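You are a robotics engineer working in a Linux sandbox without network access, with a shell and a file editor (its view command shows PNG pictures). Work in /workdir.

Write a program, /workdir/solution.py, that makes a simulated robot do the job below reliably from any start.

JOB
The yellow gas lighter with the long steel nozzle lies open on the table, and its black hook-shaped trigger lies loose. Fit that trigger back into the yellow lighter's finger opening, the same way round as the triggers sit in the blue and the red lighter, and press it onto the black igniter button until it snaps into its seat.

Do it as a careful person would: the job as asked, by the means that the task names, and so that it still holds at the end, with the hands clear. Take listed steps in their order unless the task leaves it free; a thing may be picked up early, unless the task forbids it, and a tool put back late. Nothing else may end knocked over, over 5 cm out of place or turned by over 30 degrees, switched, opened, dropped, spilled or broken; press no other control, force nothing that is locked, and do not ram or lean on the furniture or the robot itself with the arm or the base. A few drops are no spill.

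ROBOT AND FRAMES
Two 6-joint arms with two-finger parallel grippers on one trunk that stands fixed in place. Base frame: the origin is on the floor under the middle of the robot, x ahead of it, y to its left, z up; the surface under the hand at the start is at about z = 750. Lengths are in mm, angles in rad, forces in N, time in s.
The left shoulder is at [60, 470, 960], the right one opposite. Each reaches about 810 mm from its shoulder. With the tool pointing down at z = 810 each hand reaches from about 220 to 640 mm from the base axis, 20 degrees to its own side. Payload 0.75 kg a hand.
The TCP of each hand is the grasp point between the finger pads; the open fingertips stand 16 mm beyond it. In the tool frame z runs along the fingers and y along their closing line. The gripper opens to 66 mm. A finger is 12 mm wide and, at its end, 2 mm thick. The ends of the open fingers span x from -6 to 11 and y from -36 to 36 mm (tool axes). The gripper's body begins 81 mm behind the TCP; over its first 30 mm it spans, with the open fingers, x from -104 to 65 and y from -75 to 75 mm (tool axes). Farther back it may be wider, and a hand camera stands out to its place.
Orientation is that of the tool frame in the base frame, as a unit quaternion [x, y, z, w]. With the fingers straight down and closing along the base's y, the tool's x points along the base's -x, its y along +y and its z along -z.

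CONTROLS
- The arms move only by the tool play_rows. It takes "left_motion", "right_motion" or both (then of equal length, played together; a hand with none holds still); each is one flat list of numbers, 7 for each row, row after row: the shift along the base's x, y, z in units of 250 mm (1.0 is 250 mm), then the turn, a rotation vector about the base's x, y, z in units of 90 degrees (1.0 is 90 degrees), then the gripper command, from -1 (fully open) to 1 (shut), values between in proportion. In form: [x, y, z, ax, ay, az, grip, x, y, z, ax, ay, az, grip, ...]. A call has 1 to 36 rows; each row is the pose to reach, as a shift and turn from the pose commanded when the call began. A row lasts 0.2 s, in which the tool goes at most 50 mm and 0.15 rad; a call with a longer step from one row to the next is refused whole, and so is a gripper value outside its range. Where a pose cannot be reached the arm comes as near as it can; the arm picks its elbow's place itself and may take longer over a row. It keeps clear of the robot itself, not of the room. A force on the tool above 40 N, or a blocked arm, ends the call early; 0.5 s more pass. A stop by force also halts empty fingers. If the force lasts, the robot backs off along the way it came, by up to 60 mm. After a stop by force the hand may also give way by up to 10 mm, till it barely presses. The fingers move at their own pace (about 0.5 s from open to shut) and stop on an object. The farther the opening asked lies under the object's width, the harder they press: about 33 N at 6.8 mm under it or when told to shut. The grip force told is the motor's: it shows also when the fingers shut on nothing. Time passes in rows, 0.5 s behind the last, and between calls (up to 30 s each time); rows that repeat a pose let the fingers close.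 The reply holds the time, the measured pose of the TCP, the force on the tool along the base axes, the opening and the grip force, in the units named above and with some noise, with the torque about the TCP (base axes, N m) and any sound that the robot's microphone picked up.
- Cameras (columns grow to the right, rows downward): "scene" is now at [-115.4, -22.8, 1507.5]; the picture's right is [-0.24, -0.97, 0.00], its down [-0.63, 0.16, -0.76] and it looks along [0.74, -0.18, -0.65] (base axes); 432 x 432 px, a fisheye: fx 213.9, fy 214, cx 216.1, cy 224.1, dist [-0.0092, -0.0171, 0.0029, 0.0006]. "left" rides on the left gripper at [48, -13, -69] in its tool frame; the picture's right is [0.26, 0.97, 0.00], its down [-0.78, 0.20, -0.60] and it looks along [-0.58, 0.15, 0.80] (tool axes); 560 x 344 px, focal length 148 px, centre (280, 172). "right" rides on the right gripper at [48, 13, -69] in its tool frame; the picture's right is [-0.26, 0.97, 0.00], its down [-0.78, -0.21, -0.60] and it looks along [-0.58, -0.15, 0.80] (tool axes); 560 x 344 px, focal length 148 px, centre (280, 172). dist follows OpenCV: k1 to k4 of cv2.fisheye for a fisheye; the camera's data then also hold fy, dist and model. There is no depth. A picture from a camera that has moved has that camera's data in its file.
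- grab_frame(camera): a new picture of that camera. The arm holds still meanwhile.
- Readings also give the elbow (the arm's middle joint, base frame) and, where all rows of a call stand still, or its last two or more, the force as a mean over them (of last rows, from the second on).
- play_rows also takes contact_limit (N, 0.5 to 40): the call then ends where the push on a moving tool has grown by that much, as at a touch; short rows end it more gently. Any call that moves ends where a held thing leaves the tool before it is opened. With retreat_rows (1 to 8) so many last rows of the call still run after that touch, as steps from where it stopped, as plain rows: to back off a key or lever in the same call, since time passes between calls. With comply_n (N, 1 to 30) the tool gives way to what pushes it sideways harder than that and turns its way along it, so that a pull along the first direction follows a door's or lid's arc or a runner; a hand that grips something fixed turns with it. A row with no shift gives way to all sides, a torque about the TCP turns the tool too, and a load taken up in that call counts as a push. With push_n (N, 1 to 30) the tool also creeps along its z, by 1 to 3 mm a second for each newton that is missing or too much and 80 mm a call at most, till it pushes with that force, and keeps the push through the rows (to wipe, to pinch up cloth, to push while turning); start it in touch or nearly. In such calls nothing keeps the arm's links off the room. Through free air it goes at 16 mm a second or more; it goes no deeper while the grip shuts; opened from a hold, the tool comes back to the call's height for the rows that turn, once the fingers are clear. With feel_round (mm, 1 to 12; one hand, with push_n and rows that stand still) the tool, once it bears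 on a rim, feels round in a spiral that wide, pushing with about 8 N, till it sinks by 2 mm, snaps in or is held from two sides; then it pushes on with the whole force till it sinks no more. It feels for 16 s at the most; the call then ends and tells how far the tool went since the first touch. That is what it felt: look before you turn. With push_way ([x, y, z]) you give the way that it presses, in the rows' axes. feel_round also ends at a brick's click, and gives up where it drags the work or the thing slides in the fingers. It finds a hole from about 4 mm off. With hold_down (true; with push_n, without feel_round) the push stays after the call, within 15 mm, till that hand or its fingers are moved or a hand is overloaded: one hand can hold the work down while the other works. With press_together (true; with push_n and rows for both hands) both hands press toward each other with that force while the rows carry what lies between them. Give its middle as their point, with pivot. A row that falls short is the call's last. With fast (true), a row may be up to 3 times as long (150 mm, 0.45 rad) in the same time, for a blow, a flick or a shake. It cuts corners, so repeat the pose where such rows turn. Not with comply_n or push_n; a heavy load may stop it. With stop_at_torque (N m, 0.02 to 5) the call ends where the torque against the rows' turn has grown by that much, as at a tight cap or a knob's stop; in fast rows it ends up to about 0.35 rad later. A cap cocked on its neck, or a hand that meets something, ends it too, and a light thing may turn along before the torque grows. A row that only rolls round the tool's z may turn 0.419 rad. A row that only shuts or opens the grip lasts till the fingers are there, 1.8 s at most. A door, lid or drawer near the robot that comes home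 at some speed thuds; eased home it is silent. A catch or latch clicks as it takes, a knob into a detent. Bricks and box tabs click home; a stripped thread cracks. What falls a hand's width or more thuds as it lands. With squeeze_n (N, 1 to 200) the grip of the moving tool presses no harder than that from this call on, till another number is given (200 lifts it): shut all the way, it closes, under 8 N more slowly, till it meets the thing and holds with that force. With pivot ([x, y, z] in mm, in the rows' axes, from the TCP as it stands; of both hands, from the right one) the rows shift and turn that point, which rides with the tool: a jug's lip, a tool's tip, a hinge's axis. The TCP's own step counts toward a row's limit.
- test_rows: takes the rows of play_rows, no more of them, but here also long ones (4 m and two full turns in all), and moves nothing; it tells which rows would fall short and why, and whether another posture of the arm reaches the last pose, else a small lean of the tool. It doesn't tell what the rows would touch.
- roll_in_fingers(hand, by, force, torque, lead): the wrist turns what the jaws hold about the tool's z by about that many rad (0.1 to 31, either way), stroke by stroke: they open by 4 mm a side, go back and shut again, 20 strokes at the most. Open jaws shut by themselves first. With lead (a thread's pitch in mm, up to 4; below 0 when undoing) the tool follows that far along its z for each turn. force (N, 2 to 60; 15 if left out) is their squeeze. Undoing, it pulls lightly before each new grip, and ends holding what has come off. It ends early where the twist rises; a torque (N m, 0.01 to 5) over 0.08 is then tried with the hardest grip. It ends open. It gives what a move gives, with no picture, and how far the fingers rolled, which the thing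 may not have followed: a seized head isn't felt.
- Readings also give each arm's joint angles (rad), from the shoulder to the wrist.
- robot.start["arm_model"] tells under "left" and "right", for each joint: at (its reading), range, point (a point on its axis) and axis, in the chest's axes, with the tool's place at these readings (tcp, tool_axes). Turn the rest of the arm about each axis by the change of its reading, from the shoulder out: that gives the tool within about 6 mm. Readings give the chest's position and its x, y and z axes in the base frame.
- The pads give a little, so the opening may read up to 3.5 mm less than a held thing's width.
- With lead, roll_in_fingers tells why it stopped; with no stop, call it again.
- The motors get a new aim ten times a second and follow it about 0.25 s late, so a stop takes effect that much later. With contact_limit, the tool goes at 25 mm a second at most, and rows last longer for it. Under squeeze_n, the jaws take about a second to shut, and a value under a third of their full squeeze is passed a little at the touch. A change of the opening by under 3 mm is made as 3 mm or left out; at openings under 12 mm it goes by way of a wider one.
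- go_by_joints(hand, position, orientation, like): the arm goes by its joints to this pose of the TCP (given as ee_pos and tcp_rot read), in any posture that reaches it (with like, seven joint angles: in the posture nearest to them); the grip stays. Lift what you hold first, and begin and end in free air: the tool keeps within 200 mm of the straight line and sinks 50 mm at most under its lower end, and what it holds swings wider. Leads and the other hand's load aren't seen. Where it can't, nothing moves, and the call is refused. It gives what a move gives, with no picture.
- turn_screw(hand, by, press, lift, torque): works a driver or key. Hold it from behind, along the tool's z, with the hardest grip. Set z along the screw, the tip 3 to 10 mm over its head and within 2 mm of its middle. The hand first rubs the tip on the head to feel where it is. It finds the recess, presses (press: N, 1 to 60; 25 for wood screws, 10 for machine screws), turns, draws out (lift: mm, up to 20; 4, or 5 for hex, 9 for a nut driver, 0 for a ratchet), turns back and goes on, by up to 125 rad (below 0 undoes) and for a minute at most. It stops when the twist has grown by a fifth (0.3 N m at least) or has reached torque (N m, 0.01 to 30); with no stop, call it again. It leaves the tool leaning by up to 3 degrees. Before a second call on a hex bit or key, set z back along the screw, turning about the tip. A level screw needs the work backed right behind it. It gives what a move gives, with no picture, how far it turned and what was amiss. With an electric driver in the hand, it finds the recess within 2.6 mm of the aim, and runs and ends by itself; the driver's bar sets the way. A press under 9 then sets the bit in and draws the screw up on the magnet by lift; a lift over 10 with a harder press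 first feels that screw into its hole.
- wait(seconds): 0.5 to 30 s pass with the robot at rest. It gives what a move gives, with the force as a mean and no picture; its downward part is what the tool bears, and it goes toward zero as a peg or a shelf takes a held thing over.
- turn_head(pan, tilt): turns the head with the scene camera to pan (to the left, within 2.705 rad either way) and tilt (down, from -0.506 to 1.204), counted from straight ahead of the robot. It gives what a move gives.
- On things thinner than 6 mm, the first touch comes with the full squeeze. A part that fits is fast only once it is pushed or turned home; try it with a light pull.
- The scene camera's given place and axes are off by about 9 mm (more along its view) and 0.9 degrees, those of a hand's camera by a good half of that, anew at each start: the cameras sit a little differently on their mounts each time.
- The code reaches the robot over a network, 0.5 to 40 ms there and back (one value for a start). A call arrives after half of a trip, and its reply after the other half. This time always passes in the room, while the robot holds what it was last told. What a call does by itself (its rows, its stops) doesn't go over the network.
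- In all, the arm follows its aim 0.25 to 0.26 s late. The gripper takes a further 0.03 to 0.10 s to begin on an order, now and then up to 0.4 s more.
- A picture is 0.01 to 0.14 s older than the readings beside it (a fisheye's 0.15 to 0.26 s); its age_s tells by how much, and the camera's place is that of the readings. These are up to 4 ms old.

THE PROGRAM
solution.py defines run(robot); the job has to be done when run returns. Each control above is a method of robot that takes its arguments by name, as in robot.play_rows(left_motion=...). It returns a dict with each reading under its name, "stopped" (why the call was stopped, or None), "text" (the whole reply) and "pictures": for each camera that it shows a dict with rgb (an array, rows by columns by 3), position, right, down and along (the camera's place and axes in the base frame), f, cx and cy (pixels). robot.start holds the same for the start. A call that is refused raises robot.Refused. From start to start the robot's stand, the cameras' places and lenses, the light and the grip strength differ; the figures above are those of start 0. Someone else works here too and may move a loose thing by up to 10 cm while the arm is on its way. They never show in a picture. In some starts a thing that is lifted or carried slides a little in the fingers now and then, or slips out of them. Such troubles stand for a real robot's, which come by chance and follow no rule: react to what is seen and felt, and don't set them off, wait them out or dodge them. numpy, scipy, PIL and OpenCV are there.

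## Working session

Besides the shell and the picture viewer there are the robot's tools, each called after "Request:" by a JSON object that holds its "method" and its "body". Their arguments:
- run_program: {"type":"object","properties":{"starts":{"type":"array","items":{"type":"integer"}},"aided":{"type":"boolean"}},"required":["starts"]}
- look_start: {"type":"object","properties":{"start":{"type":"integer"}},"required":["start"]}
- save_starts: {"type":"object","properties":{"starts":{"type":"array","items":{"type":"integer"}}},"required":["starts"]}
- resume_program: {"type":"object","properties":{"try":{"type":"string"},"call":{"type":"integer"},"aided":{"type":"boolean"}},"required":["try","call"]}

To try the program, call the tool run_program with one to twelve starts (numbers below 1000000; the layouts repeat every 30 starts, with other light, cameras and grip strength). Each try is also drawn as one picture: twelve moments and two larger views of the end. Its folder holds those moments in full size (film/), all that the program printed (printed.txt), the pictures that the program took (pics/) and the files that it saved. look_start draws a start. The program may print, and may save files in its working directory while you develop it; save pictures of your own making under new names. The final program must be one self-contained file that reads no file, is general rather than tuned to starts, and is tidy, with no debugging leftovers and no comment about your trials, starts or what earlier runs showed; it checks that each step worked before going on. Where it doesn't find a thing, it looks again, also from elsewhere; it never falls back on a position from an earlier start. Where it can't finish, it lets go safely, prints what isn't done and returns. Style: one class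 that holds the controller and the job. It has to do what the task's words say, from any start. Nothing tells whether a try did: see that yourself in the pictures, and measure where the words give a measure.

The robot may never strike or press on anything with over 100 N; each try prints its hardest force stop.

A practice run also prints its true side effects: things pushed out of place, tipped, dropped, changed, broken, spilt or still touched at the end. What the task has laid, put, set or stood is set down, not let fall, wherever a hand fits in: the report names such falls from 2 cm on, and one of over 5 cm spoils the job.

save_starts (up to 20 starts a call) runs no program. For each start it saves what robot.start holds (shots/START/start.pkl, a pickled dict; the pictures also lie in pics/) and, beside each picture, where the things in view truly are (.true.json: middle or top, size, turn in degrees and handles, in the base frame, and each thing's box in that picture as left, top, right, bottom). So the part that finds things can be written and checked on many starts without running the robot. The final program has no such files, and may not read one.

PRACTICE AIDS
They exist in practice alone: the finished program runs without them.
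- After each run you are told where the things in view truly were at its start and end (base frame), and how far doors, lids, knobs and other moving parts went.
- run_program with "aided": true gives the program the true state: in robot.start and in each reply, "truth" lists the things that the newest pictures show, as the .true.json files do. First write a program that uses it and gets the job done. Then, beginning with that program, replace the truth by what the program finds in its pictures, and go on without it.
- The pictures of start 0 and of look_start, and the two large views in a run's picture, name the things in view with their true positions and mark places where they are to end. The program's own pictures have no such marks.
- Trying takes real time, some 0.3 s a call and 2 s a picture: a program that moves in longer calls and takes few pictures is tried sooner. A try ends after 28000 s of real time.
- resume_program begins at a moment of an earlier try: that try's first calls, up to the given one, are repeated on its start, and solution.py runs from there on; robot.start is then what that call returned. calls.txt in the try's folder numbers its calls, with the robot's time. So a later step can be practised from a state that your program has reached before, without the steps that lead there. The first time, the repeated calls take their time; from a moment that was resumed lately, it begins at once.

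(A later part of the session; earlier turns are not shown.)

Request:
{"method": "resume_program", "body": {"try": "010_start0", "call": 48, "aided": true}}

```text
start 0: the program ran to its end; ended at 74 s after 39 calls; force stops 0; side effects: lighter is still touched; lighter trigger is still touched; picture: runs/012_start0/film.png
truly, at the start (base frame, mm): yellow lighter igniter button middle [277.0, 111.0, 759.0], slid to -0.0 (shut 0.0, open 4.0); lighter trigger middle [385.0, 13.0, 754.0], turned -90.0 degrees; ignition wire middle [305.0, 108.0, 761.0]; gas lighter middle [331.0, 105.0, 757.0], turned 0.0 degrees; gas hose middle [298.0, 105.0, 756.0]; yellow lighter gas lever middle [266.0, 101.0, 761.0], slid to -0.0 (shut 0.0, open 4.0); tape roll middle [572.0, 345.0, 763.0], turned -70.0 degrees; lighter cover middle [548.0, 184.0, 755.0], turned 58.0 degrees; small screwdriver middle [575.0, -7.0, 758.0], turned 51.0 degrees; tweezers middle [505.0, 476.0, 754.0], turned -8.0 degrees; lighter cover middle [525.0, -243.0, 764.0], turned 3.0 degrees; lighter trigger middle [548.0, -239.0, 759.0], turned -90.0 degrees; gas lighter middle [581.0, -240.0, 757.0], turned 3.0 degrees; pliers middle [498.0, 562.0, 758.0], turned -22.0 degrees; tape tile middle [635.0, 425.0, 751.0], turned -82.0 degrees; lighter collar middle [640.0, -16.0, 759.0], turned -174.0 degrees
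truly, at the end (base frame, mm): yellow lighter igniter button middle [279.0, 108.0, 759.0], slid to -0.0 (shut 0.0, open 4.0); ignition wire middle [307.0, 104.0, 759.0]; lighter trigger middle [299.0, 101.0, 762.0], turned -103.0 degrees; gas hose middle [300.0, 101.0, 756.0]; gas lighter middle [333.0, 100.0, 757.0], turned -1.0 degrees; yellow lighter gas lever middle [268.0, 98.0, 761.0], slid to -0.0 (shut 0.0, open 4.0); yellow lighter flame lever middle [259.0, 85.0, 759.0], turned to 0.0 degrees (shut -14.0, open 14.0); lighter cover middle [548.0, 184.0, 755.0], turned 58.0 degrees; small screwdriver middle [575.0, -7.0, 758.0], turned 51.0 degrees; lighter cover middle [525.0, -243.0, 764.0], turned 3.0 degrees; lace mat middle [600.0, 100.0, 750.0], its own corners [[476.0, 273.0, 750.0], [476.0, -73.0, 750.0], [724.0, -74.0, 750.0], [724.0, 273.0, 750.0]], 100% lying open; lighter cover middle [535.0, -317.0, 764.0], turned -4.0 degrees; gas lighter middle [581.0, -240.0, 757.0], turned 3.0 degrees; lighter trigger middle [548.0, -239.0, 759.0], turned -90.0 degrees; gas lighter middle [592.0, -320.0, 757.0], turned -4.0 degrees; lighter trigger middle [558.0, -315.0, 759.0], turned -90.0 degrees
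truly, parts that move: yellow lighter igniter button slides from 0 (shut) to 4 (open) mm: -0 at the start, -0 to -0 on the way, -0 at the end; yellow lighter gas lever slides from 0 (shut) to 4 (open) mm: -0 at the start, -0 to -0 on the way, -0 at the end; yellow lighter flame lever turns from -14 (shut) to 14 (open) degrees: 0 at the start, 0 to 0 on the way, 0 at the end
74 grasp [ 1.16 -1.77 -1.1   4.64 -4.38 -2.11] true (array([-33.,   1.,   5.]), -104.0, 10) btn -0.0
 28 up-1 False left [312.64  98.92 756.99] err [-0.63  0.28  1.45] [-0.5  -0.3  -0.27] F [-8.1 11.9  5.8] w 1.9 lead [-2.3 19.  -4.   1.2  1.8 -0.6]
   lighter left [335.27 110.5  748.23   2.5   -0.64  -2.13] 0.61/52 ([331.0, 105.0, 757.0], 0.0, 0)
   seat err [-0.17 -0.02  0.35  0.11  0.7  -0.62] 0.58/71 grasp [ 1.22 -1.78 -1.34  5.25 -5.42 -2.39] true (array([-35.,   1.,   5.]), -103.0, 9) btn -0.0
KEPT down after call 29
 30 push[ 0.  0. -3.] left [312.84  98.42 756.79] err [0. 0. 0.] [0. 0. 0.] F [-5.7 11.  10.6] w 1.9 lead [-2.3 19.  -4.   1.2  1.8 -0.6]
   lighter left [335.35 110.66 748.27   2.51  -0.64  -1.98] 0.64/56 ([331.0, 105.0, 757.0], 0.0, 0)
   seat err [ 0.   -0.53  0.24  0.42  1.82 -0.68] 0.67/83 grasp [ 1.28 -1.85 -1.53  5.59 -6.54 -2.27] true (array([-34.,   1.,   5.]), -103.0, 9) btn -0.0
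 32 push[ 0.  0. -3.] left [312.94  98.08 755.39] err [0. 0. 0.] [0. 0. 0.] F [-6.3 10.  12. ] w 1.9 lead [-2.3 19.  -4.   1.2  1.8 -0.6]
   lighter left [335.43 110.46 748.29   2.53  -0.63  -2.16] 0.66/57 ([331.0, 105.0, 757.0], 0.0, 0)
   seat err [ 0.4  -0.75 -1.12 -0.58  2.93 -1.22] 0.57/68 grasp [ 1.5  -1.81 -1.44  4.71 -7.7  -2.89] true (array([-34.,   0.,   4.]), -103.0, 11) btn -0.0
 34 push[ 0.  0. -3.] left [313.8   96.61 755.28] err [0. 0. 0.] [0. 0. 0.] F [-8.  11.8 16.5] w 1.9 lead [-2.3 19.  -4.   1.2  1.8 -0.6]
   lighter left [336.22 109.06 748.26   2.54  -0.63  -2.01] 0.67/58 ([332.0, 103.0, 757.0], 0.0, 0)
   seat err [ 0.51 -0.82 -1.2  -1.04  3.56 -1.45] 0.62/73 grasp [ 1.52 -1.71 -1.45  4.49 -8.58 -3.04] true (array([-34.,   1.,   4.]), -103.0, 11) btn -0.0
 36 push[ 0.  0. -3.] left [314.77  94.88 755.38] err [0. 0. 0.] [0. 0. 0.] F [-6.7 10.6 18.7] w 1.9 lead [-2.3 19.  -4.   1.2  1.8 -0.6]
   lighter left [337.14 107.44 748.23   2.55  -0.62  -2.07] 0.66/57 ([333.0, 102.0, 757.0], -1.0, 0)
   seat err [ 0.57 -0.94 -1.12 -1.59  4.   -1.19] 0.61/71 grasp [ 1.57 -1.77 -1.45  4.42 -9.27 -2.78] true (array([-34.,   0.,   5.]), -103.0, 11) btn -0.0
 38 push[ 0.  0. -3.] left [315.8   93.81 755.29] err [0. 0. 0.] [0. 0. 0.] F [-6.1  8.9 22. ] w 1.9 lead [-2.3 19.  -4.   1.2  1.8 -0.6]
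   lighter left [338.21 106.35 748.22   2.56  -0.61  -2.39] 0.64/57 ([333.0, 100.0, 757.0], -1.0, 0)
   seat err [ 0.52 -1.09 -1.18 -1.42  4.46 -1.05] 0.59/69 grasp [ 1.53 -1.74 -1.56  4.83 -9.87 -2.82] true (array([-34.,   1.,   5.]), -103.0, 11) btn -0.0
```

```bash
cd /workdir; cut -c1-170 runs/012_start0/printed.txt | grep -v "lighter left"
```

```text
   seat err [ 2.24  0.04 13.86  2.84  2.42  2.32] 0.85/110 grasp [ 0.17 -0.61  0.56  0.53  0.24 -1.19] true (array([-31.,   1.,  15.]), -102.0, 5) btn -0.0
  5 up11 False left [312.41  98.02 766.41] err [ 0.2  -0.63  0.71] [0.17 0.41 0.01] F [ 3.9 -6.4 -4.5] w 1.9 lead [-0.1 -6.3 -1.  -1.9  3.7  2.8]
   seat err [-0.31 -0.3  11.8   0.1   0.37 -0.4 ] 0.78/101 grasp [ 0.13 -0.6   0.55  0.5   0.28 -1.2 ] true (array([-34.,   1.,  13.]), -104.0, 2) btn -0.0
  8 up8 True left [312.74  98.34 762.78] err [-0.15 -0.2   0.04] [-0.45 -0.08 -0.05] F [ 2.5 -4.2 -4.6] w 1.9 lead [ 0.  -5.9  1.5  0.4  1.8  3.9]
   seat err [-0.62 -0.59  7.89 -0.41 -0.07 -0.24] 0.76/98 grasp [ 0.12 -0.62  0.52  0.55  0.25 -1.21] true (array([-34.,   1.,   9.]), -104.0, 1) btn -0.0
 13 up5 False left [313.17  98.38 760.52] err [-0.31 -0.7   0.7 ] [-0.88 -1.18  0.08] F [ 5.4 -9.3  0.1] w 1.9 lead [-2.5 -0.9  1.3 -0.4  4.2  0.6]
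   seat err [-0.26 -0.3   5.31  1.74 -0.11  0.58] 0.66/85 grasp [ 0.47 -1.23 -0.25  3.14 -0.83 -0.61] true (array([-33.,   1.,   8.]), -103.0, 3) btn -0.0
 17 up3 True left [313.17  98.25 759.28] err [-0.16 -0.35  0.69] [ 1.15 -0.9  -0.21] F [  6.  -12.3   0.9] w 1.9 lead [-0.8  3.6  7.  -3.6 -5.4  6. ]
   seat err [-0.11 -0.45  3.81  1.39  0.2  -0.54] 0.68/84 grasp [ 0.63 -1.3  -0.48  3.36 -1.9  -0.75] true (array([-33.,   1.,   7.]), -104.0, 5) btn -0.0
 20 up1 True left [313.24  98.59 756.96] err [-0.23 -0.3   0.09] [ 0.93 -0.39 -0.06] F [  8.3 -13.8   0.6] w 1.9 lead [-1.   5.   0.4 -1.2  4.7  2. ]
   seat err [ 0.41  0.11  1.3   1.31  0.87 -0.5 ] 0.72/90 grasp [ 1.06 -1.73 -0.75  3.73 -3.14 -1.14] true (array([-33.,   1.,   6.]), -104.0, 8) btn -0.0
 23 up0 True left [313.3   98.5  755.75] err [ 0.34 -0.12 -0.4 ] [1.1  0.62 0.12] F [  7.1 -11.7   3.6] w 1.9 lead [-0.4  5.8  3.1  1.2 -0.5 -2. ]
   seat err [ 0.33  0.08  0.07  1.98  1.89 -1.11] 0.60/74 grasp [ 1.16 -1.77 -1.1   4.64 -4.38 -2.11] true (array([-33.,   1.,   5.]), -104.0, 10) btn -0.0
 28 up-1 False left [312.64  98.92 756.99] err [-0.63  0.28  1.45] [-0.5  -0.3  -0.27] F [-8.1 11.9  5.8] w 1.9 lead [-2.3 19.  -4.   1.2  1.8 -0.6]
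   seat err [-0.17 -0.02  0.35  0.11  0.7  -0.62] 0.58/71 grasp [ 1.22 -1.78 -1.34  5.25 -5.42 -2.39] true (array([-35.,   1.,   5.]), -103.0, 9) btn -0.0
KEPT down after call 29
 30 push[ 0.  0. -3.] left [312.84  98.42 756.79] err [0. 0. 0.] [0. 0. 0.] F [-5.7 11.  10.6] w 1.9 lead [-2.3 19.  -4.   1.2  1.8 -0.6]
   seat err [ 0.   -0.53  0.24  0.42  1.82 -0.68] 0.67/83 grasp [ 1.28 -1.85 -1.53  5.59 -6.54 -2.27] true (array([-34.,   1.,   5.]), -103.0, 9) btn -0.0
 32 push[ 0.  0. -3.] left [312.94  98.08 755.39] err [0. 0. 0.] [0. 0. 0.] F [-6.3 10.  12. ] w 1.9 lead [-2.3 19.  -4.   1.2  1.8 -0.6]
   seat err [ 0.4  -0.75 -1.12 -0.58  2.93 -1.22] 0.57/68 grasp [ 1.5  -1.81 -1.44  4.71 -7.7  -2.89] true (array([-34.,   0.,   4.]), -103.0, 11) btn -0.0
 34 push[ 0.  0. -3.] left [313.8   96.61 755.28] err [0. 0. 0.] [0. 0. 0.] F [-8.  11.8 16.5] w 1.9 lead [-2.3 19.  -4.   1.2  1.8 -0.6]
   seat err [ 0.51 -0.82 -1.2  -1.04  3.56 -1.45] 0.62/73 grasp [ 1.52 -1.71 -1.45  4.49 -8.58 -3.04] true (array([-34.,   1.,   4.]), -103.0, 11) btn -0.0
 36 push[ 0.  0. -3.] left [314.77  94.88 755.38] err [0. 0. 0.] [0. 0. 0.] F [-6.7 10.6 18.7] w 1.9 lead [-2.3 19.  -4.   1.2  1.8 -0.6]
   seat err [ 0.57 -0.94 -1.12 -1.59  4.   -1.19] 0.61/71 grasp [ 1.57 -1.77 -1.45  4.42 -9.27 -2.78] true (array([-34.,   0.,   5.]), -103.0, 11) btn -0.0
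 38 push[ 0.  0. -3.] left [315.8   93.81 755.29] err [0. 0. 0.] [0. 0. 0.] F [-6.1  8.9 22. ] w 1.9 lead [-2.3 19.  -4.   1.2  1.8 -0.6]
   seat err [ 0.52 -1.09 -1.18 -1.42  4.46 -1.05] 0.59/69 grasp [ 1.53 -1.74 -1.56  4.83 -9.87 -2.82] true (array([-34.,   1.,   5.]), -103.0, 11) btn -0.0
```

```bash
cd /workdir; ls; cat mk.sh; cat src/head.py
```

```text
__pycache__
an3.py
crop.py
e1.py
e2.py
e3.py
fing.pkl
fing.py
geo.py
hull.py
lib.py
lig.pkl
ligfit.py
mk.sh
ov.py
pics
plot.py
refit_t.py
runs
sfm.py
sfm_L.pkl
shots
show.py
solution.py
src
start0
sv.py
t1.py
t2.py
t3.py
trig.pkl
trig.py
v
views_L.pkl
vis.py
zoom.py
#!/bin/bash
cd /workdir/src; cat "$@" > ../solution.py; python3 -m py_compile ../solution.py
"""Fit the loose trigger into the open yellow gas lighter and press it into its seat.

Lengths are in mm and angles in rad. Poses are 4 x 4 matrices. The pose of a hand is
that of the point between its fingertips, with the tool's axes.
"""
import cv2
import numpy as np
from scipy.ndimage import gaussian_filter1d, map_coordinates
from scipy.spatial.transform import Rotation


def turn(vector):
    return Rotation.from_rotvec(vector).as_matrix()


def rotvec(matrix):
    return Rotation.from_matrix(matrix).as_rotvec()


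def frame(position=(0, 0, 0), rotation=np.eye(3)):
    pose = np.eye(4)
    pose[:3, :3], pose[:3, 3] = rotation, position
    return pose


def shift(x=0, y=0, z=0):
    return frame((x, y, z))


def spin(x=0, y=0, z=0):
    """A turn by a rotation vector in degrees."""
    return frame(rotation=turn(np.radians([x, y, z])))


def inv(pose):
    return frame(-pose[:3, :3].T @ pose[:3, 3], pose[:3, :3].T)


def apply(pose, points):
    return np.asarray(points, float) @ pose[:3, :3].T + pose[:3, 3]


def coords(pose):
    return np.r_[pose[:3, 3], rotvec(pose[:3, :3])]


def gap(start, goal):
    """Shift and turn, along the base axes, that lead from one pose to another."""
    return np.r_[goal[:3, 3] - start[:3, 3], rotvec(goal[:3, :3] @ start[:3, :3].T)]


def advance(pose, step):
    return frame(pose[:3, 3] + step[:3], turn(step[3:]) @ pose[:3, :3])


def unit(vectors):
    return vectors / (np.linalg.norm(vectors, axis=-1, keepdims=True) + 1e-12)


def size(vector):
    return float(np.linalg.norm(vector))


# The robot.
HANDS = ("left", "right")
TABLE = 750.0
TIP = shift(3.3, 0, 16.6)  # fingertips in the tool frame
DOWN = spin(y=180)
OPEN = 66.0
JOINTS = [0, 1, 3, 4, 5, 6]
SHOULDER = 1
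ALL_JOINTS = (1, 1, 1, 1, 1, 1)
JOINT_SETS = ((0, 0, 0, 1, 1, 1), (0, 0, 1, 1, 1, 1), (1, 0, 1, 1, 1, 1), ALL_JOINTS)  # from fine to coarse
PLAY = np.array([1.8, 19.0, 4.0, 1.2, 1.8, 2.0]) * 1e-3  # lead that overcomes a joint's friction
FOCAL, CENTRE, PICTURE = 148.2, np.array([279.5, 171.5]), (344, 560)
MOUNT = {
    "left": frame((44.6, -12.6, -86.4), turn(rotvec([[0.2563, -0.7759, -0.5765], [0.9666, 0.2055, 0.1532], [0, -0.5965, 0.8026]]))),
    "right": frame((44.6, 12.6, -86.4), turn(rotvec([[-0.2563, -0.7759, -0.5765], [0.9666, -0.2055, -0.1532], [0, -0.5965, 0.8026]]))),
}
FINGER_NEAR, FINGER_FAR = np.array([5.11, 0.2, 0.09]), np.array([-5.08, 0.21, -0.13])
NEAR_RISE, FAR_RISE = np.array([0.206, 0.422, -1]), np.array([-0.343, 0.089, -1])

# Weights of red, green, blue and clipped brightness that rise from a thing to its surroundings.
YELLOW, BLACK, BLACK_ON_YELLOW, FINGER = (-1, 1, 0, 0), (-0.45, 1, 0, 0), (0.7, 0.3, 0, 0), (0, 0, 0, 1)

# Shapes are upright walls: (corners counter-clockwise, closed, foot, top, colour).
# The lighter's frame lies on the table under its middle, with x toward the nozzle.
LIGHTER_RIM = [
    ([(-134.7, -2.6), (-135.4, -8.2), (-135.4, -14.1), (-133.4, -18.8), (-129.6, -21.4), (-124, -22.4),
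      (-112, -22.9), (-98, -22.8), (-81, -21.7)], False, 5, 9, YELLOW),
    ([(-70, -20.6), (-58, -20.7), (-46, -20.6), (-34.1, -19.7), (-22, -18.4), (-9.9, -16.9), (-0.7, -15.6),
      (0.5, -12.8), (2, -12.3), (13, -12.1)], False, 8.3, 9, YELLOW),
    ([(13, 1.8), (-2.4, 1.9), (-5.4, 3.1), (-7.8, 8.1), (-10.3, 13.4), (-14.3, 17.5), (-18.9, 20), (-25, 21.5),
      (-31.8, 21.9), (-44.2, 21.4), (-57.8, 20.2), (-74.1, 18.3), (-90.1, 16.4), (-106, 13.9), (-120.2, 10.8),
      (-130.4, 8.1), (-133.9, 5.3), (-135.4, 0)], False, 7.5, 9, YELLOW),
    ([(22, -10.3), (90, -9.9)], False, 9.6, 10.2, YELLOW),
    ([(90, 0.2), (22, 0)], False, 7.8, 10.3, YELLOW),
]
LIGHTER_INSIDE = [
    ([(-48.7, 16.9), (-45.6, 18), (-36, 18.3), (-27.3, 18.5), (-21.6, 17.3), (-17.1, 15), (-13.4, 11.1)],
     False, 7.3, 9.2, YELLOW),
    ([(-51.7, 8.8), (-50.9, 12.8), (-49.5, 16.4)], False, 2.7, 4.6, YELLOW),
    ([(-14.8, -6), (-24.9, -7.5), (-35.5, -9.2), (-41.8, -9.3), (-45.9, -8.2)], False, 1.6, 4.6, YELLOW),
]
# The trigger's frame lies at half its height, with x from the stubs toward the blade's end.
TRIGGER_WALLS = [
    ([(-11.9, 11.7), (-13, 7.3), (-13.1, 2.9), (-12.6, -2.7), (-10.4, -6.4), (-8, -10.2), (5.2, -10.2), (0.9, -5.7),
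      (-0.5, -2), (-1.3, 3.8), (-0.9, 11.1), (-3, 12.3)], True, -2.9, 2.9, BLACK),
    ([(-3.5, 11.7), (-0.9, 10), (0.4, 14), (-0.5, 15), (-1.8, 14.6)], True, -2.45, 2.45, BLACK),
    ([(-8, -10.2), (-8, -13), (20, -12.9), (20.1, -10.4)], True, -3.4, 3.4, BLACK),
    ([(-23.5, -0.2), (-23.6, -3.8), (-10.7, -3.8), (-10.7, -0.1)], True, -1.85, 1.85, BLACK),
    ([(-17.5, 3.8), (-17.5, 1.4), (-12.4, 1.4), (-12.4, 3.9)], True, -1.85, 1.85, BLACK),
]
TRIGGER_REST = 4.0  # height of its frame when it lies on the table
SEAT = shift(-33.05, 1.9, 9.0)  # the fitted trigger in the lighter's frame


def edge_table(rows, solids=()):
    rows = np.array(rows)
    return dict(point=rows[:, :3], along=rows[:, 3:6], face1=rows[:, 6:9], face2=rows[:, 9:12],
                colour=rows[:, 12:], solids=solids)


def wall_edges(walls, pitch):
    """Points on the edges of walls, each with its direction and the two faces that meet in it."""
    rows = []
    for corners, closed, foot, top, colour in walls:
        corners = np.array(corners, float)
        normals = []
        for a, b in zip(corners, np.roll(corners, -1, 0) if closed else corners[1:]):
            along = unit(b - a)
            normals.append(np.array([along[1], -along[0], 0]))
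            count = max(1, round(size(b - a) / pitch))
            for share in (np.arange(count) + 0.5) / count:
                for z, cap in ((foot, -1), (top, 1)):
                    rows.append(np.r_[a + share * (b - a), z, along, 0, normals[-1], 0, 0, cap, colour])
        for i in range(len(normals) if closed else 0):
            if np.cross(normals[i - 1], normals[i])[2] > 0.3:
                for z in np.linspace(foot, top, 5)[1:-1]:
                    rows.append(np.r_[corners[i], z, 0, 0, 1, normals[i - 1], normals[i], colour])
    return edge_table(rows, [(np.array(c, float), foot, top) for c, closed, foot, top, _ in walls if closed])


def finger_edges(width):
    lines = ((FINGER_NEAR, NEAR_RISE, np.linspace(3, 42, 20), (1, 0, 0.206), (0, 1, 0.422)),
             (FINGER_NEAR, FINGER_FAR - FINGER_NEAR, np.linspace(0.25, 0.75, 4), (0, -1, 0), (0, 0, 1)),
             (FINGER_FAR, FAR_RISE, np.linspace(3, 62, 24), (0, -1, -0.089), (-1, 0, 0.343)))
    rows = []
    for side in (-1, 1):
        for corner, along, places, face1, face2 in lines:
            for place in places:
                parts = np.array([corner + place * along + (0, width / 2, 0), unit(along), face1, face2])
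                rows.append(np.r_[(parts * (1, side, 1)).ravel(), FINGER])
    return edge_table(rows)


RIM = wall_edges(LIGHTER_RIM, 1.5)
LIGHTER = wall_edges(LIGHTER_RIM + LIGHTER_INSIDE, 1.5)
TRIGGER = wall_edges(TRIGGER_WALLS, 0.8)


def project(points):
    return points[..., :2] / np.maximum(points[..., 2:], 1e-3) * FOCAL + CENTRE


def silhouette(model, pose, scale=1):
    """Mask of the model's solids at a pose in the camera's frame."""
    mask = np.zeros((PICTURE[0] * scale, PICTURE[1] * scale), np.uint8)
    for corners, foot, top in model["solids"]:
        low, high = (project(apply(pose, np.c_[corners, np.full(len(corners), z)])) for z in (foot, top))
        sides = [np.array([low[i - 1], low[i], high[i], high[i - 1]]) for i in range(len(corners))]
        for face in [low, high] + sides:
            fine = np.clip((face + 0.5) * scale - 0.5, -1e4, 1e4) * 16
            cv2.fillPoly(mask, [np.round(fine).astype(np.int32)], 1, shift=4)
    return mask


def finger_mask(mount, width):
    mask = np.zeros(PICTURE, np.uint8)
    hull = np.array([FINGER_NEAR, FINGER_FAR, FINGER_FAR + 70 * FAR_RISE, FINGER_NEAR + 60 * NEAR_RISE,
                     (25, 35, -50), (21, 0, -60), (5, 45, -60)]) + (0, width / 2, 0)
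    for side in (-1, 1):
        pixels = np.clip(project(apply(inv(mount), hull * (1, side, 1))), -3000, 3000)
        cv2.fillConvexPoly(mask, cv2.convexHull(np.round(pixels).astype(np.int32)), 1)
    return cv2.dilate(mask, np.ones((7, 7)))


def sample(mask, pixels):
    index = np.round(pixels).astype(int).clip(0, np.array(mask.shape[1::-1]) - 1)
    return mask[index[..., 1], index[..., 0]]


def outline(model, pose, hidden):
    """The model's visible outline: indices of its points, their pixels and outward normals."""
    eye = inv(pose)[:3, 3] - model["point"]
    index = np.flatnonzero((eye * model["face1"]).sum(1) * (eye * model["face2"]).sum(1) < 0)
    points = model["point"][index]
    seen = apply(pose, points)
    pixels = project(seen)
    along = project(apply(pose, points + 0.01 * model["along"][index])) - pixels
    outward = project(apply(pose, points + 0.01 * (model["face1"] + model["face2"])[index])) - pixels
    normals = unit(along[:, ::-1] * (1, -1))
    normals *= np.sign((normals * outward).sum(1))[:, None]
    keep = (seen[:, 2] > 10) & (np.abs(pixels - CENTRE) < CENTRE - 3).all(1) & (sample(hidden, pixels) == 0)
    if model["solids"]:
        mask = silhouette(model, pose, 4)
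        for distance in (0.5, 1.2, 2):
            keep &= sample(mask, (pixels + distance * normals + 0.5) * 4 - 0.5) == 0
    return index[keep], pixels[keep], normals[keep]


def find_edges(image, pixels, normals, colours, reach):
    """Offset along each normal to the steepest rise of the weighted colour, and that steepness."""
    steps = np.arange(-reach - 1, reach + 1.01, 0.25)
    rays = pixels[:, None] + steps[:, None] * normals[:, None]
    profile = sum(colours[:, k, None] * map_coordinates(image[..., k], [rays[..., 1], rays[..., 0]], order=1, mode="nearest")
                  for k in range(4))
    slope = 4 * gaussian_filter1d(profile, 2.5, axis=1, order=1)
    rows = np.arange(len(pixels))
    peak = 4 + (slope[:, 4:-4] * (1 - 0.3 * (steps[4:-4] / reach) ** 2)).argmax(1)
    for _ in range(2):
        peak = np.clip(peak + np.sign(slope[rows[:, None], peak[:, None] + (0, -1, 1)].argmax(1).choose((0, -1, 1))),
                       1, len(steps) - 2)
    before, at, after = (slope[rows, peak + k] for k in (-1, 0, 1))
    return steps[peak] + 0.25 * np.clip(0.5 * (before - after) / np.minimum(before - 2 * at + after, -1e-9), -1, 1), at


def fit(image, hidden, model, prior, spread, reaches, pose=None, pivot=np.eye(4)):
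    """Pose of a model in the camera's frame that lays its outline on the picture's edges.

    spread is the prior's uncertainty (mm and degrees) about the pivot, in the model's axes.
    Also returns the share and the number of outline points that lie on an edge.
    """
    pose = prior if pose is None else pose
    stiffness = 1 / np.r_[spread[:3], np.radians(spread[3:])] ** 2
    for reach in list(reaches) + [None]:
        index, pixels, normals = outline(model, pose, hidden)
        if len(index) < 10:
            return pose, 0.0, 0
        offsets, slopes = find_edges(image, pixels, normals, model["colour"][index], reach or 2)
        if reach is None:
            good = (slopes > 4) & (np.abs(offsets) < 0.7)
            return pose, good.mean(), int(good.sum())
        points = apply(inv(pivot), model["point"][index])
        jacobian = np.array([((project(apply(pose @ pivot @ advance(np.eye(4), step), points)) - pixels) * normals).sum(1)
                             for step in 1e-5 * np.eye(6)]).T / 1e-5
        weights = (slopes > 4) / (1 + (4 * offsets / reach) ** 2) / max(0.5, reach / 4) ** 2
        drift = coords(inv(prior @ pivot) @ pose @ pivot)
        step = np.linalg.solve(jacobian.T @ (jacobian * weights[:, None]) + np.diag(stiffness),
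                               jacobian.T @ (weights * offsets) - stiffness * drift)
        pose = pose @ pivot @ advance(np.eye(4), step) @ inv(pivot)


def channels(rgb):
    rgb = np.asarray(rgb, np.float32)
    return np.dstack([rgb, np.minimum(rgb.max(2), 140)])


def find_mount(image, hand, width):
    """Place of a hand's camera, from the edges of its open fingers."""
    eye = MOUNT[hand]
    pose, share, _ = fit(image, np.zeros(PICTURE, np.uint8), finger_edges(width), inv(eye), (4.5, 3, 4.5, 0.3, 0.3, 0.3),
                         (35, 25, 12, 6, 3, 2, 2), pivot=frame(eye[:3, 3]))
    return inv(pose), share


def plan_view(layer, hidden, eye, height, pitch):
    """A layer of the picture laid on the plane at this height above the table, and the corner of that map."""
    corner = eye[:2, 3] + eye[:2, 2] * (eye[2, 3] - TABLE) * 0.5
    radius = np.clip(1.6 * (eye[2, 3] - TABLE), 200, 420)
    corner = corner - radius
    x, y = np.meshgrid(*(start + np.arange(0, 2 * radius, pitch) for start in corner))
    seen = apply(inv(eye), np.dstack([x, y, np.full_like(x, TABLE + height)]))
    pixels = project(seen).astype(np.float32)
    valid = (seen[..., 2] > 10) & (np.abs(pixels - CENTRE) < CENTRE).all(2) & (sample(hidden, pixels) == 0)
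    plan = cv2.remap(layer.astype(np.float32), pixels[..., 0], pixels[..., 1], cv2.INTER_LINEAR)
    return np.where(valid, plan, 0).astype(np.float32), corner


def candidates(layer, hidden, eye, shape, height, pitch, count=3):
    """Poses on the table at which a shape fits the bright parts of a layer best.

    shape is a list of (polygon, filled), drawn in order about its own origin.
    """
    plan, corner = plan_view(layer, hidden, eye, height, pitch)
    half = int(max(np.linalg.norm(polygon, axis=1).max() for polygon, _ in shape) / pitch) + 6
    yaws = np.arange(0, 360, 7.5)
    best, best_yaw = np.full(plan.shape, -1, np.float32), np.zeros(plan.shape)
    for yaw in yaws:
        inside = np.zeros((2 * half + 1, 2 * half + 1), np.uint8)
        for polygon, filled in shape:
            corners = np.array(polygon) @ spin(z=yaw)[:2, :2].T / pitch + half
            cv2.fillPoly(inside, [np.round(corners * 16).astype(np.int32)], 255 * filled, cv2.LINE_AA, 4)
        inside = inside / np.float32(255)
        around = cv2.dilate(inside, np.ones((7, 7))) - inside
        score = cv2.filter2D(plan, -1, inside / inside.sum() - around / around.sum(), borderType=cv2.BORDER_CONSTANT)
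        best_yaw[score > best] = yaw
        best = np.maximum(best, score)
    found = []
    for _ in range(count):
        row, column = np.unravel_index(best.argmax(), best.shape)
        if best[row, column] < 0.25:
            break
        found.append(shift(*(corner + pitch * np.array([column, row])), TABLE) @ spin(z=best_yaw[row, column]))
        cv2.circle(best, (int(column), int(row)), half // 2, -1, -1)
    return found


def darkness(image):
    level = image @ np.float32(BLACK) + 0.5 * np.ptp(image[..., :3], axis=2)
    return np.clip(2.0 - 2.5 * level / np.percentile(level, 75), 0, 1)


def yellowness(image):
    red, green, blue = image[..., 0], image[..., 1], image[..., 2]
    return np.clip(6 * (green - blue) / (red + 20) - 0.5, 0, 1) * (red > green)


LIGHTER_MIDDLE = shift(-62, 0, 0)
LIGHTER_SHAPE = [(apply(inv(LIGHTER_MIDDLE), np.c_[polygon, np.zeros(len(polygon))])[:, :2], filled) for polygon, filled in
                 ((sum((wall[0] for wall in LIGHTER_RIM[:3]), []), True), (sum((wall[0] for wall in LIGHTER_INSIDE[::-1]), []), False))]
TRIGGER_SHAPE = [(np.array(wall[0]), True) for wall in TRIGGER_WALLS]
LIGHTER_PIVOT = shift(-40, 0, 9)


YELLOW_SPOTS = [(-40, -15, 5), (-30, -14, 5), (-22, -13, 5), (-62, 15, 6), (-70, 14, 6), (-80, 13, 6)]
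IGNITER_SPOTS = [(-64, 5.5, 11), (-68, 5.5, 11), (-72, 5.5, 11)]


def fit_lighter(image, hidden, eye, guess):
    """The lighter's pose near a guess and the number of edge points that bear it out, or None."""
    prior = inv(eye) @ guess
    pose, _, _ = fit(image, hidden, RIM, prior, (10, 10, 4, 0.5, 0.5, 5), (10, 7, 5, 4), pivot=LIGHTER_PIVOT)
    pose, share, count = fit(image, hidden, LIGHTER, prior, (10, 10, 10, 2.3, 2.3, 4), (4, 3, 2, 2, 1.5), pose, LIGHTER_PIVOT)
    yellow, igniter = (project(apply(pose, spots)) for spots in (YELLOW_SPOTS, IGNITER_SPOTS))
    in_view = (np.abs(igniter - CENTRE) < CENTRE).all() and not sample(hidden, igniter).any()
    looks_right = np.sort(sample(yellowness(image), yellow))[-3] > 0.5 and sample(darkness(image), igniter).mean() > 0.3
    return (eye @ pose, count) if share > 0.7 and count > 80 and in_view and looks_right else None


def fit_trigger(image, hidden, eye, guess, spread=(6, 6, 6, 2, 2, 8)):
    """The trigger's pose near a guess and the number of edge points that bear it out, or None."""
    pose, share, count = fit(image, hidden, TRIGGER, inv(eye) @ guess, spread, (4, 3, 3, 2, 2, 1.5, 1.5))
    return (eye @ pose, count) if share > 0.87 and count > 90 else None


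def best(fits):
    return max(filter(None, fits), key=lambda found: found[1], default=(None, 0))[0]


def find_lighter(image, hidden, eye):
    return best(fit_lighter(image, hidden, eye, place @ inv(LIGHTER_MIDDLE))
                for place in candidates(yellowness(image), hidden, eye, LIGHTER_SHAPE, 7, 3))


def find_trigger(image, hidden, eye):
    return best(fit_trigger(image, hidden, eye, place @ shift(z=TRIGGER_REST))
                for place in candidates(darkness(image), hidden, eye, TRIGGER_SHAPE, 5, 1.3))
```

```bash
cd /workdir; cat src/arm.py; cat src/dbg.py; cat src/xc.py; cat src/x2.py; cat src/x3.py
```

```text
class Unfinished(Exception):
    """A step failed in a way that trying again doesn't mend."""


class TriggerFitter:
    """The controller of both arms and the job."""

    def __init__(self, robot):
        self.robot = robot
        self.state = dict(robot.start)
        self.chain = {hand: self.read_chain(robot.start, hand) for hand in HANDS}
        self.mount = dict(MOUNT)
        self.opening = {hand: OPEN for hand in HANDS}
        self.lead = {hand: np.zeros(6) for hand in HANDS}  # how far each joint's aim is ahead of the joint
        self.sounds = []

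    # Kinematics

    @staticmethod
    def read_chain(start, hand):
        model = start["arm_model"][hand]
        chest = frame(start["chest position"], turn(rotvec(np.transpose(start["chest axes"]))))
        return dict(at=np.array(model["at"])[JOINTS], range=np.array(model["range"])[JOINTS],
                    point=apply(chest, np.array(model["point"])[JOINTS]),
                    axis=unit(np.array(model["axis"])[JOINTS] @ chest[:3, :3].T),
                    tip=chest @ frame(model["tcp"], turn(rotvec(np.transpose(model["tool_axes"])))) @ TIP)

    def forward(self, hand, angles):
        """The hand's pose and its Jacobian at these joint angles."""
        chain, link = self.chain[hand], np.eye(4)
        axes, points = np.zeros((6, 3)), np.zeros((6, 3))
        for i, rotation in enumerate(turn(chain["axis"] * (angles - chain["at"])[:, None])):
            axes[i], points[i] = link[:3, :3] @ chain["axis"][i], apply(link, chain["point"][i])
            link = link @ frame(chain["point"][i] - rotation @ chain["point"][i], rotation)
        pose = link @ chain["tip"]
        return pose, np.vstack([np.cross(axes, pose[:3, 3] - points).T, axes.T])

    def inverse(self, hand, goal, angles, free=ALL_JOINTS):
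        """Joint angles for a pose, and what they leave of the way. With few joints free, the place comes first."""
        weights = np.repeat([1, 200 if all(free) else 8], 3)
        low, high = self.chain[hand]["range"].T
        for _ in range(40):
            pose, jacobian = self.forward(hand, angles)
            miss = gap(pose, goal)
            jacobian = jacobian * weights[:, None] * free
            step = np.linalg.solve(jacobian.T @ jacobian + 4 * np.eye(6), jacobian.T @ (miss * weights))
            before, angles = angles, np.clip(angles + step / max(1, np.abs(step).max() / 0.3), low, high)
            if size(angles - before) < 1e-5:
                break
        return angles, miss

    def pose(self, hand):
        return frame(self.state[hand + "_ee_pos"], Rotation.from_quat(self.state[hand + "_tcp_rot"]).as_matrix()) @ TIP

    def angles(self, hand):
        """Joint angles, refined by the finer reading of the hand's place."""
        angles = np.array(self.state[hand + "_joint angles"])[JOINTS]
        pose, jacobian = self.forward(hand, angles)
        weights = 1 / np.array([0.1] * 3 + [7e-4] * 3)
        system = np.vstack([jacobian * weights[:, None], np.eye(6) / 6e-4])
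        return angles + np.linalg.lstsq(system, np.r_[gap(pose, self.pose(hand)) * weights, np.zeros(6)], rcond=None)[0]

    def width(self, hand):
        return self.state[hand + "_grip_width"]

    def force(self, hand):
        return np.array(self.state[hand + "_ft_force"])

    # Motion

    def note(self, reply):
        self.state.update(reply)
        return reply

    def rows(self, hand, aims):
        """Rows through the joint aims after the first, which is the present one."""
        poses = [self.forward(hand, aim)[0] @ inv(TIP) for aim in aims]
        steps = [gap(poses[0], pose) / np.repeat([250, np.pi / 2], 3) for pose in poses[1:]]
        return [float(x) for step in steps for x in np.r_[step, 1 - 2 * self.opening[hand] / OPEN]]

    def play(self, hand, path, **options):
        """Take the joints along a path, aiming far enough ahead to overcome their friction.

        The aim of a joint that is to rest is eased back, so that it doesn't creep on.
        """
        start = self.angles(hand)
        lead, way = self.lead[hand], np.zeros(6)
        aims = [start + lead]
        resting = np.abs(np.array(path) - start).max(0) < 4e-4
        for here, there in zip([start] + path, path):
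            moving = np.abs(there - here) > 2e-4
            way = np.where(moving & ~resting, np.sign(there - here), way)
            needed = np.where(resting, np.clip(lead, -0.4 * PLAY, 0.4 * PLAY), np.where(lead * way < PLAY, way * PLAY, lead))
            if abs(needed - lead)[SHOULDER] > PLAY[SHOULDER]:
                aims.append(here + needed)
            lead = needed
            aims.append(there + lead)
        aims.append(aims[-1])
        reply = self.note(self.robot.play_rows(**{hand + "_motion": self.rows(hand, aims)}, **options))
        end = self.angles(hand)
        lead = aims[-1] - end
        slid = ((end - start) * way > 1.5e-3) | (np.abs(np.array(path) - start).max(0) > 4 * PLAY)
        self.lead[hand] = np.where(slid, way * np.clip(lead * way, 0.3 * PLAY, PLAY), np.clip(lead, -3 * PLAY, 3 * PLAY))
        return reply

    def move(self, hand, goal, pace=20, free=ALL_JOINTS, **options):
        """A straight move, by pace mm a row."""
        while True:
            start, angles = self.pose(hand), self.angles(hand)
            step = gap(start, goal)
            count = int(np.ceil(max(size(step[:3]) / pace, size(step[3:]) / 0.09, 1)))
            path = []
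            for k in range(1, min(count, 28) + 1):
                angles, _ = self.inverse(hand, advance(start, step * k / count), angles, free)
                path.append(angles)
            reply = self.play(hand, path, **options)
            if count <= 28 or reply["stopped"]:
                return reply

    def settle(self, hand, goal, tolerance=(0.4, 0.7), tries=8):
        """Correct the last millimetres with as few joints as will do: the wrist sticks least, the shoulder most."""
        def within(miss, share):
            return size(miss[:2]) < share * tolerance[0] and abs(miss[2]) < tolerance[1] and size(miss[3:]) < share * 0.04

        for _ in range(tries):
            if within(gap(self.pose(hand), goal), 1):
                return True
            free = next(free for free in JOINT_SETS
                        if all(free) or within(self.inverse(hand, goal, self.angles(hand), free)[1], 0.8))
            self.move(hand, goal, 4, free)
        return within(gap(self.pose(hand), goal), 1)

    def grip(self, hand, opening, **options):
        self.opening[hand] = opening
        self.note(self.robot.play_rows(**{hand + "_motion": self.rows(hand, [self.angles(hand)] * 4)}, **options))
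        return self.width(hand)

    # Seeing

    def look(self, hand):
        return channels(self.note(self.robot.grab_frame(camera=hand))["pictures"][hand]["rgb"])

    def eye(self, hand):
        return self.pose(hand) @ self.mount[hand]

    def hidden(self, hand):
        return finger_mask(self.mount[hand], self.width(hand))


import pickle
np.set_printoptions(precision=2, suppress=True, linewidth=170)
def deg(T): return np.r_[T[:3,3], np.degrees(rotvec(T[:3,:3]))]
class Dbg(TriggerFitter):
    def __init__(s, robot, saved=None):
        s.n=0; s.verbose=True; s.calls=0
        if saved:
            d=pickle.load(open(saved,'rb')); s.__dict__.update(d); s.robot=robot; s.state.update(robot.start)
        else: super().__init__(robot)
    def note(s, reply):
        s.calls+=1
        extra=[l for l in reply.get('text','').split('\n') if not l.startswith(('time_s','left_','right_','chest','head pan'))]
        if extra and 'pictures' not in reply or reply.get('stopped') or any('sound' in l.lower() or 'click' in l for l in extra): print('   call',s.calls,'TEXT',extra,reply.get('stopped'))
        return super().note(reply)
    def keep(s,tag):
        pickle.dump({k:v for k,v in s.__dict__.items() if k!='robot'},open(f'state_{tag}.pkl','wb')); print('KEPT',tag,'after call',s.calls)
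    def look(s,hand,tag=''):
        im=super().look(hand); s.n+=1
        pickle.dump(dict(rgb=im[...,:3].astype(np.uint8),hand=hand,pose=s.pose(hand),mount=s.mount[hand],width=s.width(hand),truth=s.state.get('truth'),call=s.calls,other=s.pose('left' if hand=='right' else 'right')),open(f'view_{s.n:03d}_{hand}.pkl','wb'))
        return im
    def true(s,name):
        c=[t for t in s.state.get('truth',[]) if t['name']==name and t['centre'][1]>-200]
        return c[0] if c else None
    def say(s,hand,goal=None,tag=''):
        e=gap(goal,s.pose(hand)) if goal is not None else np.zeros(6)
        print(f'{s.calls:3d}',tag,hand,s.pose(hand)[:3,3],'err',e[:3],np.degrees(e[3:]),'F',s.force(hand),'w',s.width(hand),'lead',(s.lead[hand]*1e3).round(1))
    def rows(s,hand,aims):
        s.aims=aims; return super().rows(hand,aims)
    def play(s,hand,path,**o):
        q=s.angles(hand); l=s.lead[hand].copy(); r=super().play(hand,path,**o)
        s.__dict__.setdefault('plays',[]).append(dict(hand=hand,q0=q,path=np.array(path),aims=np.array(s.aims),q1=s.angles(hand),lead=l,F=np.r_[s.force(hand),s.state[hand+'_ft_torque']],call=s.calls,t=s.state['time_s']))
        pickle.dump(s.plays,open('plays.pkl','wb')); return r

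GRASP = shift(12.5, -12, -1.0) @ DOWN
class X(Dbg):
    def see_trigger(s,h,spread=(6,6,6,2,2,8)):
        im=s.look(h); eye=s.eye(h); hid=s.hidden(h)
        T=best([fit_trigger(im,hid,eye,s.T,spread)]) if s.T is not None else None
        if T is None: T=find_trigger(im,hid,eye)
        t=s.true('lighter trigger'); print('   trigger',deg(T),'in hand',deg(inv(GRASP)@inv(inv(s.pose(h))@T)),t and (t['centre'],t['yaw'],t['tilt']))
        s.T=T; return T
    def see_lighter(s,h,im=None):
        if im is None: im=s.look(h)
        eye=s.eye(h); hid=s.hidden(h)
        if getattr(s,'G',None) is not None and h=='left':
            hid=hid|cv2.dilate(silhouette(TRIGGER,inv(s.mount[h])@s.G),np.ones((5,5)))
        T=best([fit_lighter(im,hid,eye,s.L[h])]) if h in s.L else None
        if T is None: T=find_lighter(im,hid,eye); print('   searched')
        t=s.true('gas lighter'); print('   lighter',h,deg(T),t and (t['centre'],t['yaw'],t['tilt']))
        s.L[h]=T; return T
    def see_both(s,h='left'):
        im=s.look(h); eye=s.eye(h)
        P,sh,n=fit(im,s.hidden(h),TRIGGER,inv(s.mount[h])@s.G,(1,1,.1,2,1,2),(3,2,2,1.5,1.5)); s.G=s.mount[h]@P; T=s.pose(h)@s.G
        L=s.see_lighter(h,im=im); t=s.true('lighter trigger'); b=s.true('yellow lighter igniter button'); l=s.true('gas lighter')
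        tr=(np.array(t['centre'])-l['centre'],t['yaw'],t['tilt']) if t and l else None
        print('   seat err',deg(inv(L@SEAT)@T),'%.2f/%d'%(sh,n),'grasp',deg(inv(GRASP)@inv(s.G)),'true',tr,'btn',b and b['now'])
        return L
    def to_seat(s,off,h='left'): return s.L[h]@SEAT@off@inv(s.G)
    def see_lighter(s,h,im=None):
        if im is None: im=s.look(h)
        eye=s.eye(h); hid=s.hidden(h)
        if h not in s.L: s.L[h]=find_lighter(im,hid,eye); return s.L[h]
        if getattr(s,'G',None) is not None and h=='left':
            hid=hid|cv2.dilate(silhouette(TRIGGER,inv(s.mount[h])@s.G),np.ones((5,5)))
        P,sh,n=fit(im,hid,LIGHTER,inv(eye)@s.L[h],(6,6,.05,.05,.05,5),(10,7,5,4,3,2,2,1.5),pivot=LIGHTER_PIVOT); T=eye@P
        t=s.true('gas lighter'); print('   lighter',h,deg(T),'%.2f/%d'%(sh,n),t and (t['centre'],t['yaw'],t['tilt']))
        s.L[h]=T; return T
    def push(s,h,d,tag='',**o):
        d=np.array(d,float); r=s.note(s.robot.play_rows(**{h+'_motion':[float(x) for k in (.5,1,1,1) for x in np.r_[d*k/250,0,0,0,1-2*s.opening[h]/OPEN]]},**o)); s.say(h,None,f'push{d}{tag}'); return r
def run(robot):
    c=X(robot); c.L={}; c.G=None; c.T=None
    for h in HANDS: c.mount[h],sh=find_mount(channels(robot.start['pictures'][h]['rgb']),h,c.width(h))
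    c.move('right',shift(300,-250,920)@DOWN)
    h='left'
    c.move(h,shift(320,80,920)@DOWN); c.see_lighter(h)
    c.move(h,shift(400,20,860)@DOWN); c.see_trigger(h)
    c.opening[h]=22
    c.move(h,shift(z=40)@c.T@GRASP); c.see_trigger(h)
    for up in (20,10,4,0):
        g=c.T@shift(z=up)@GRASP; c.move(h,g,5) if up>10 else None; ok=c.settle(h,g,(.7,1)); c.say(h,g,f'up{up} {ok}'); c.see_trigger(h)
    print('width',c.grip(h,0)); c.say(h); c.see_trigger(h)
    c.G=inv(c.pose(h))@c.T
    c.move(h,shift(z=28)@c.pose(h),5); c.say(h); c.T=c.pose(h)@c.G; c.see_trigger(h,(1.5,1.5,1.5,3,3,3)); c.G=inv(c.pose(h))@c.T
    c.move(h,c.to_seat(shift(4,0,20))); c.see_both()
    for up in (18,12,12):
        g=c.to_seat(shift(2,0,up)); ok=c.settle(h,g); c.say(h,g,f'up{up} {ok}'); c.see_both()
    c.keep('hover')
    for up in (8,5,3,1,0,-1):
        g=c.to_seat(shift(0,0,up)); ok=c.settle(h,g,tries=4); c.say(h,g,f'up{up} {ok}'); c.see_both()
    c.keep('down')
def run(robot):
    c=X(robot,'/workdir/runs/010_start0/state_hover.pkl'); h='left'; c.calls=0
    c.L[h]=shift(334,110.6,748)@spin(2.4,-.7,-.5); c.G=inv(GRASP@shift(.03,-.42,.64)@spin(0,-.2,-1.35))
    c.see_both()
    for up in (11,8,5,3,1,0,-1):
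        g=c.to_seat(shift(0,0,up)); ok=c.settle(h,g,tries=4); c.say(h,g,f'up{up} {ok}'); c.see_both()
    c.keep('down')
    for k in range(5):
        c.push(h,[0,0,-3]); c.see_both()
```

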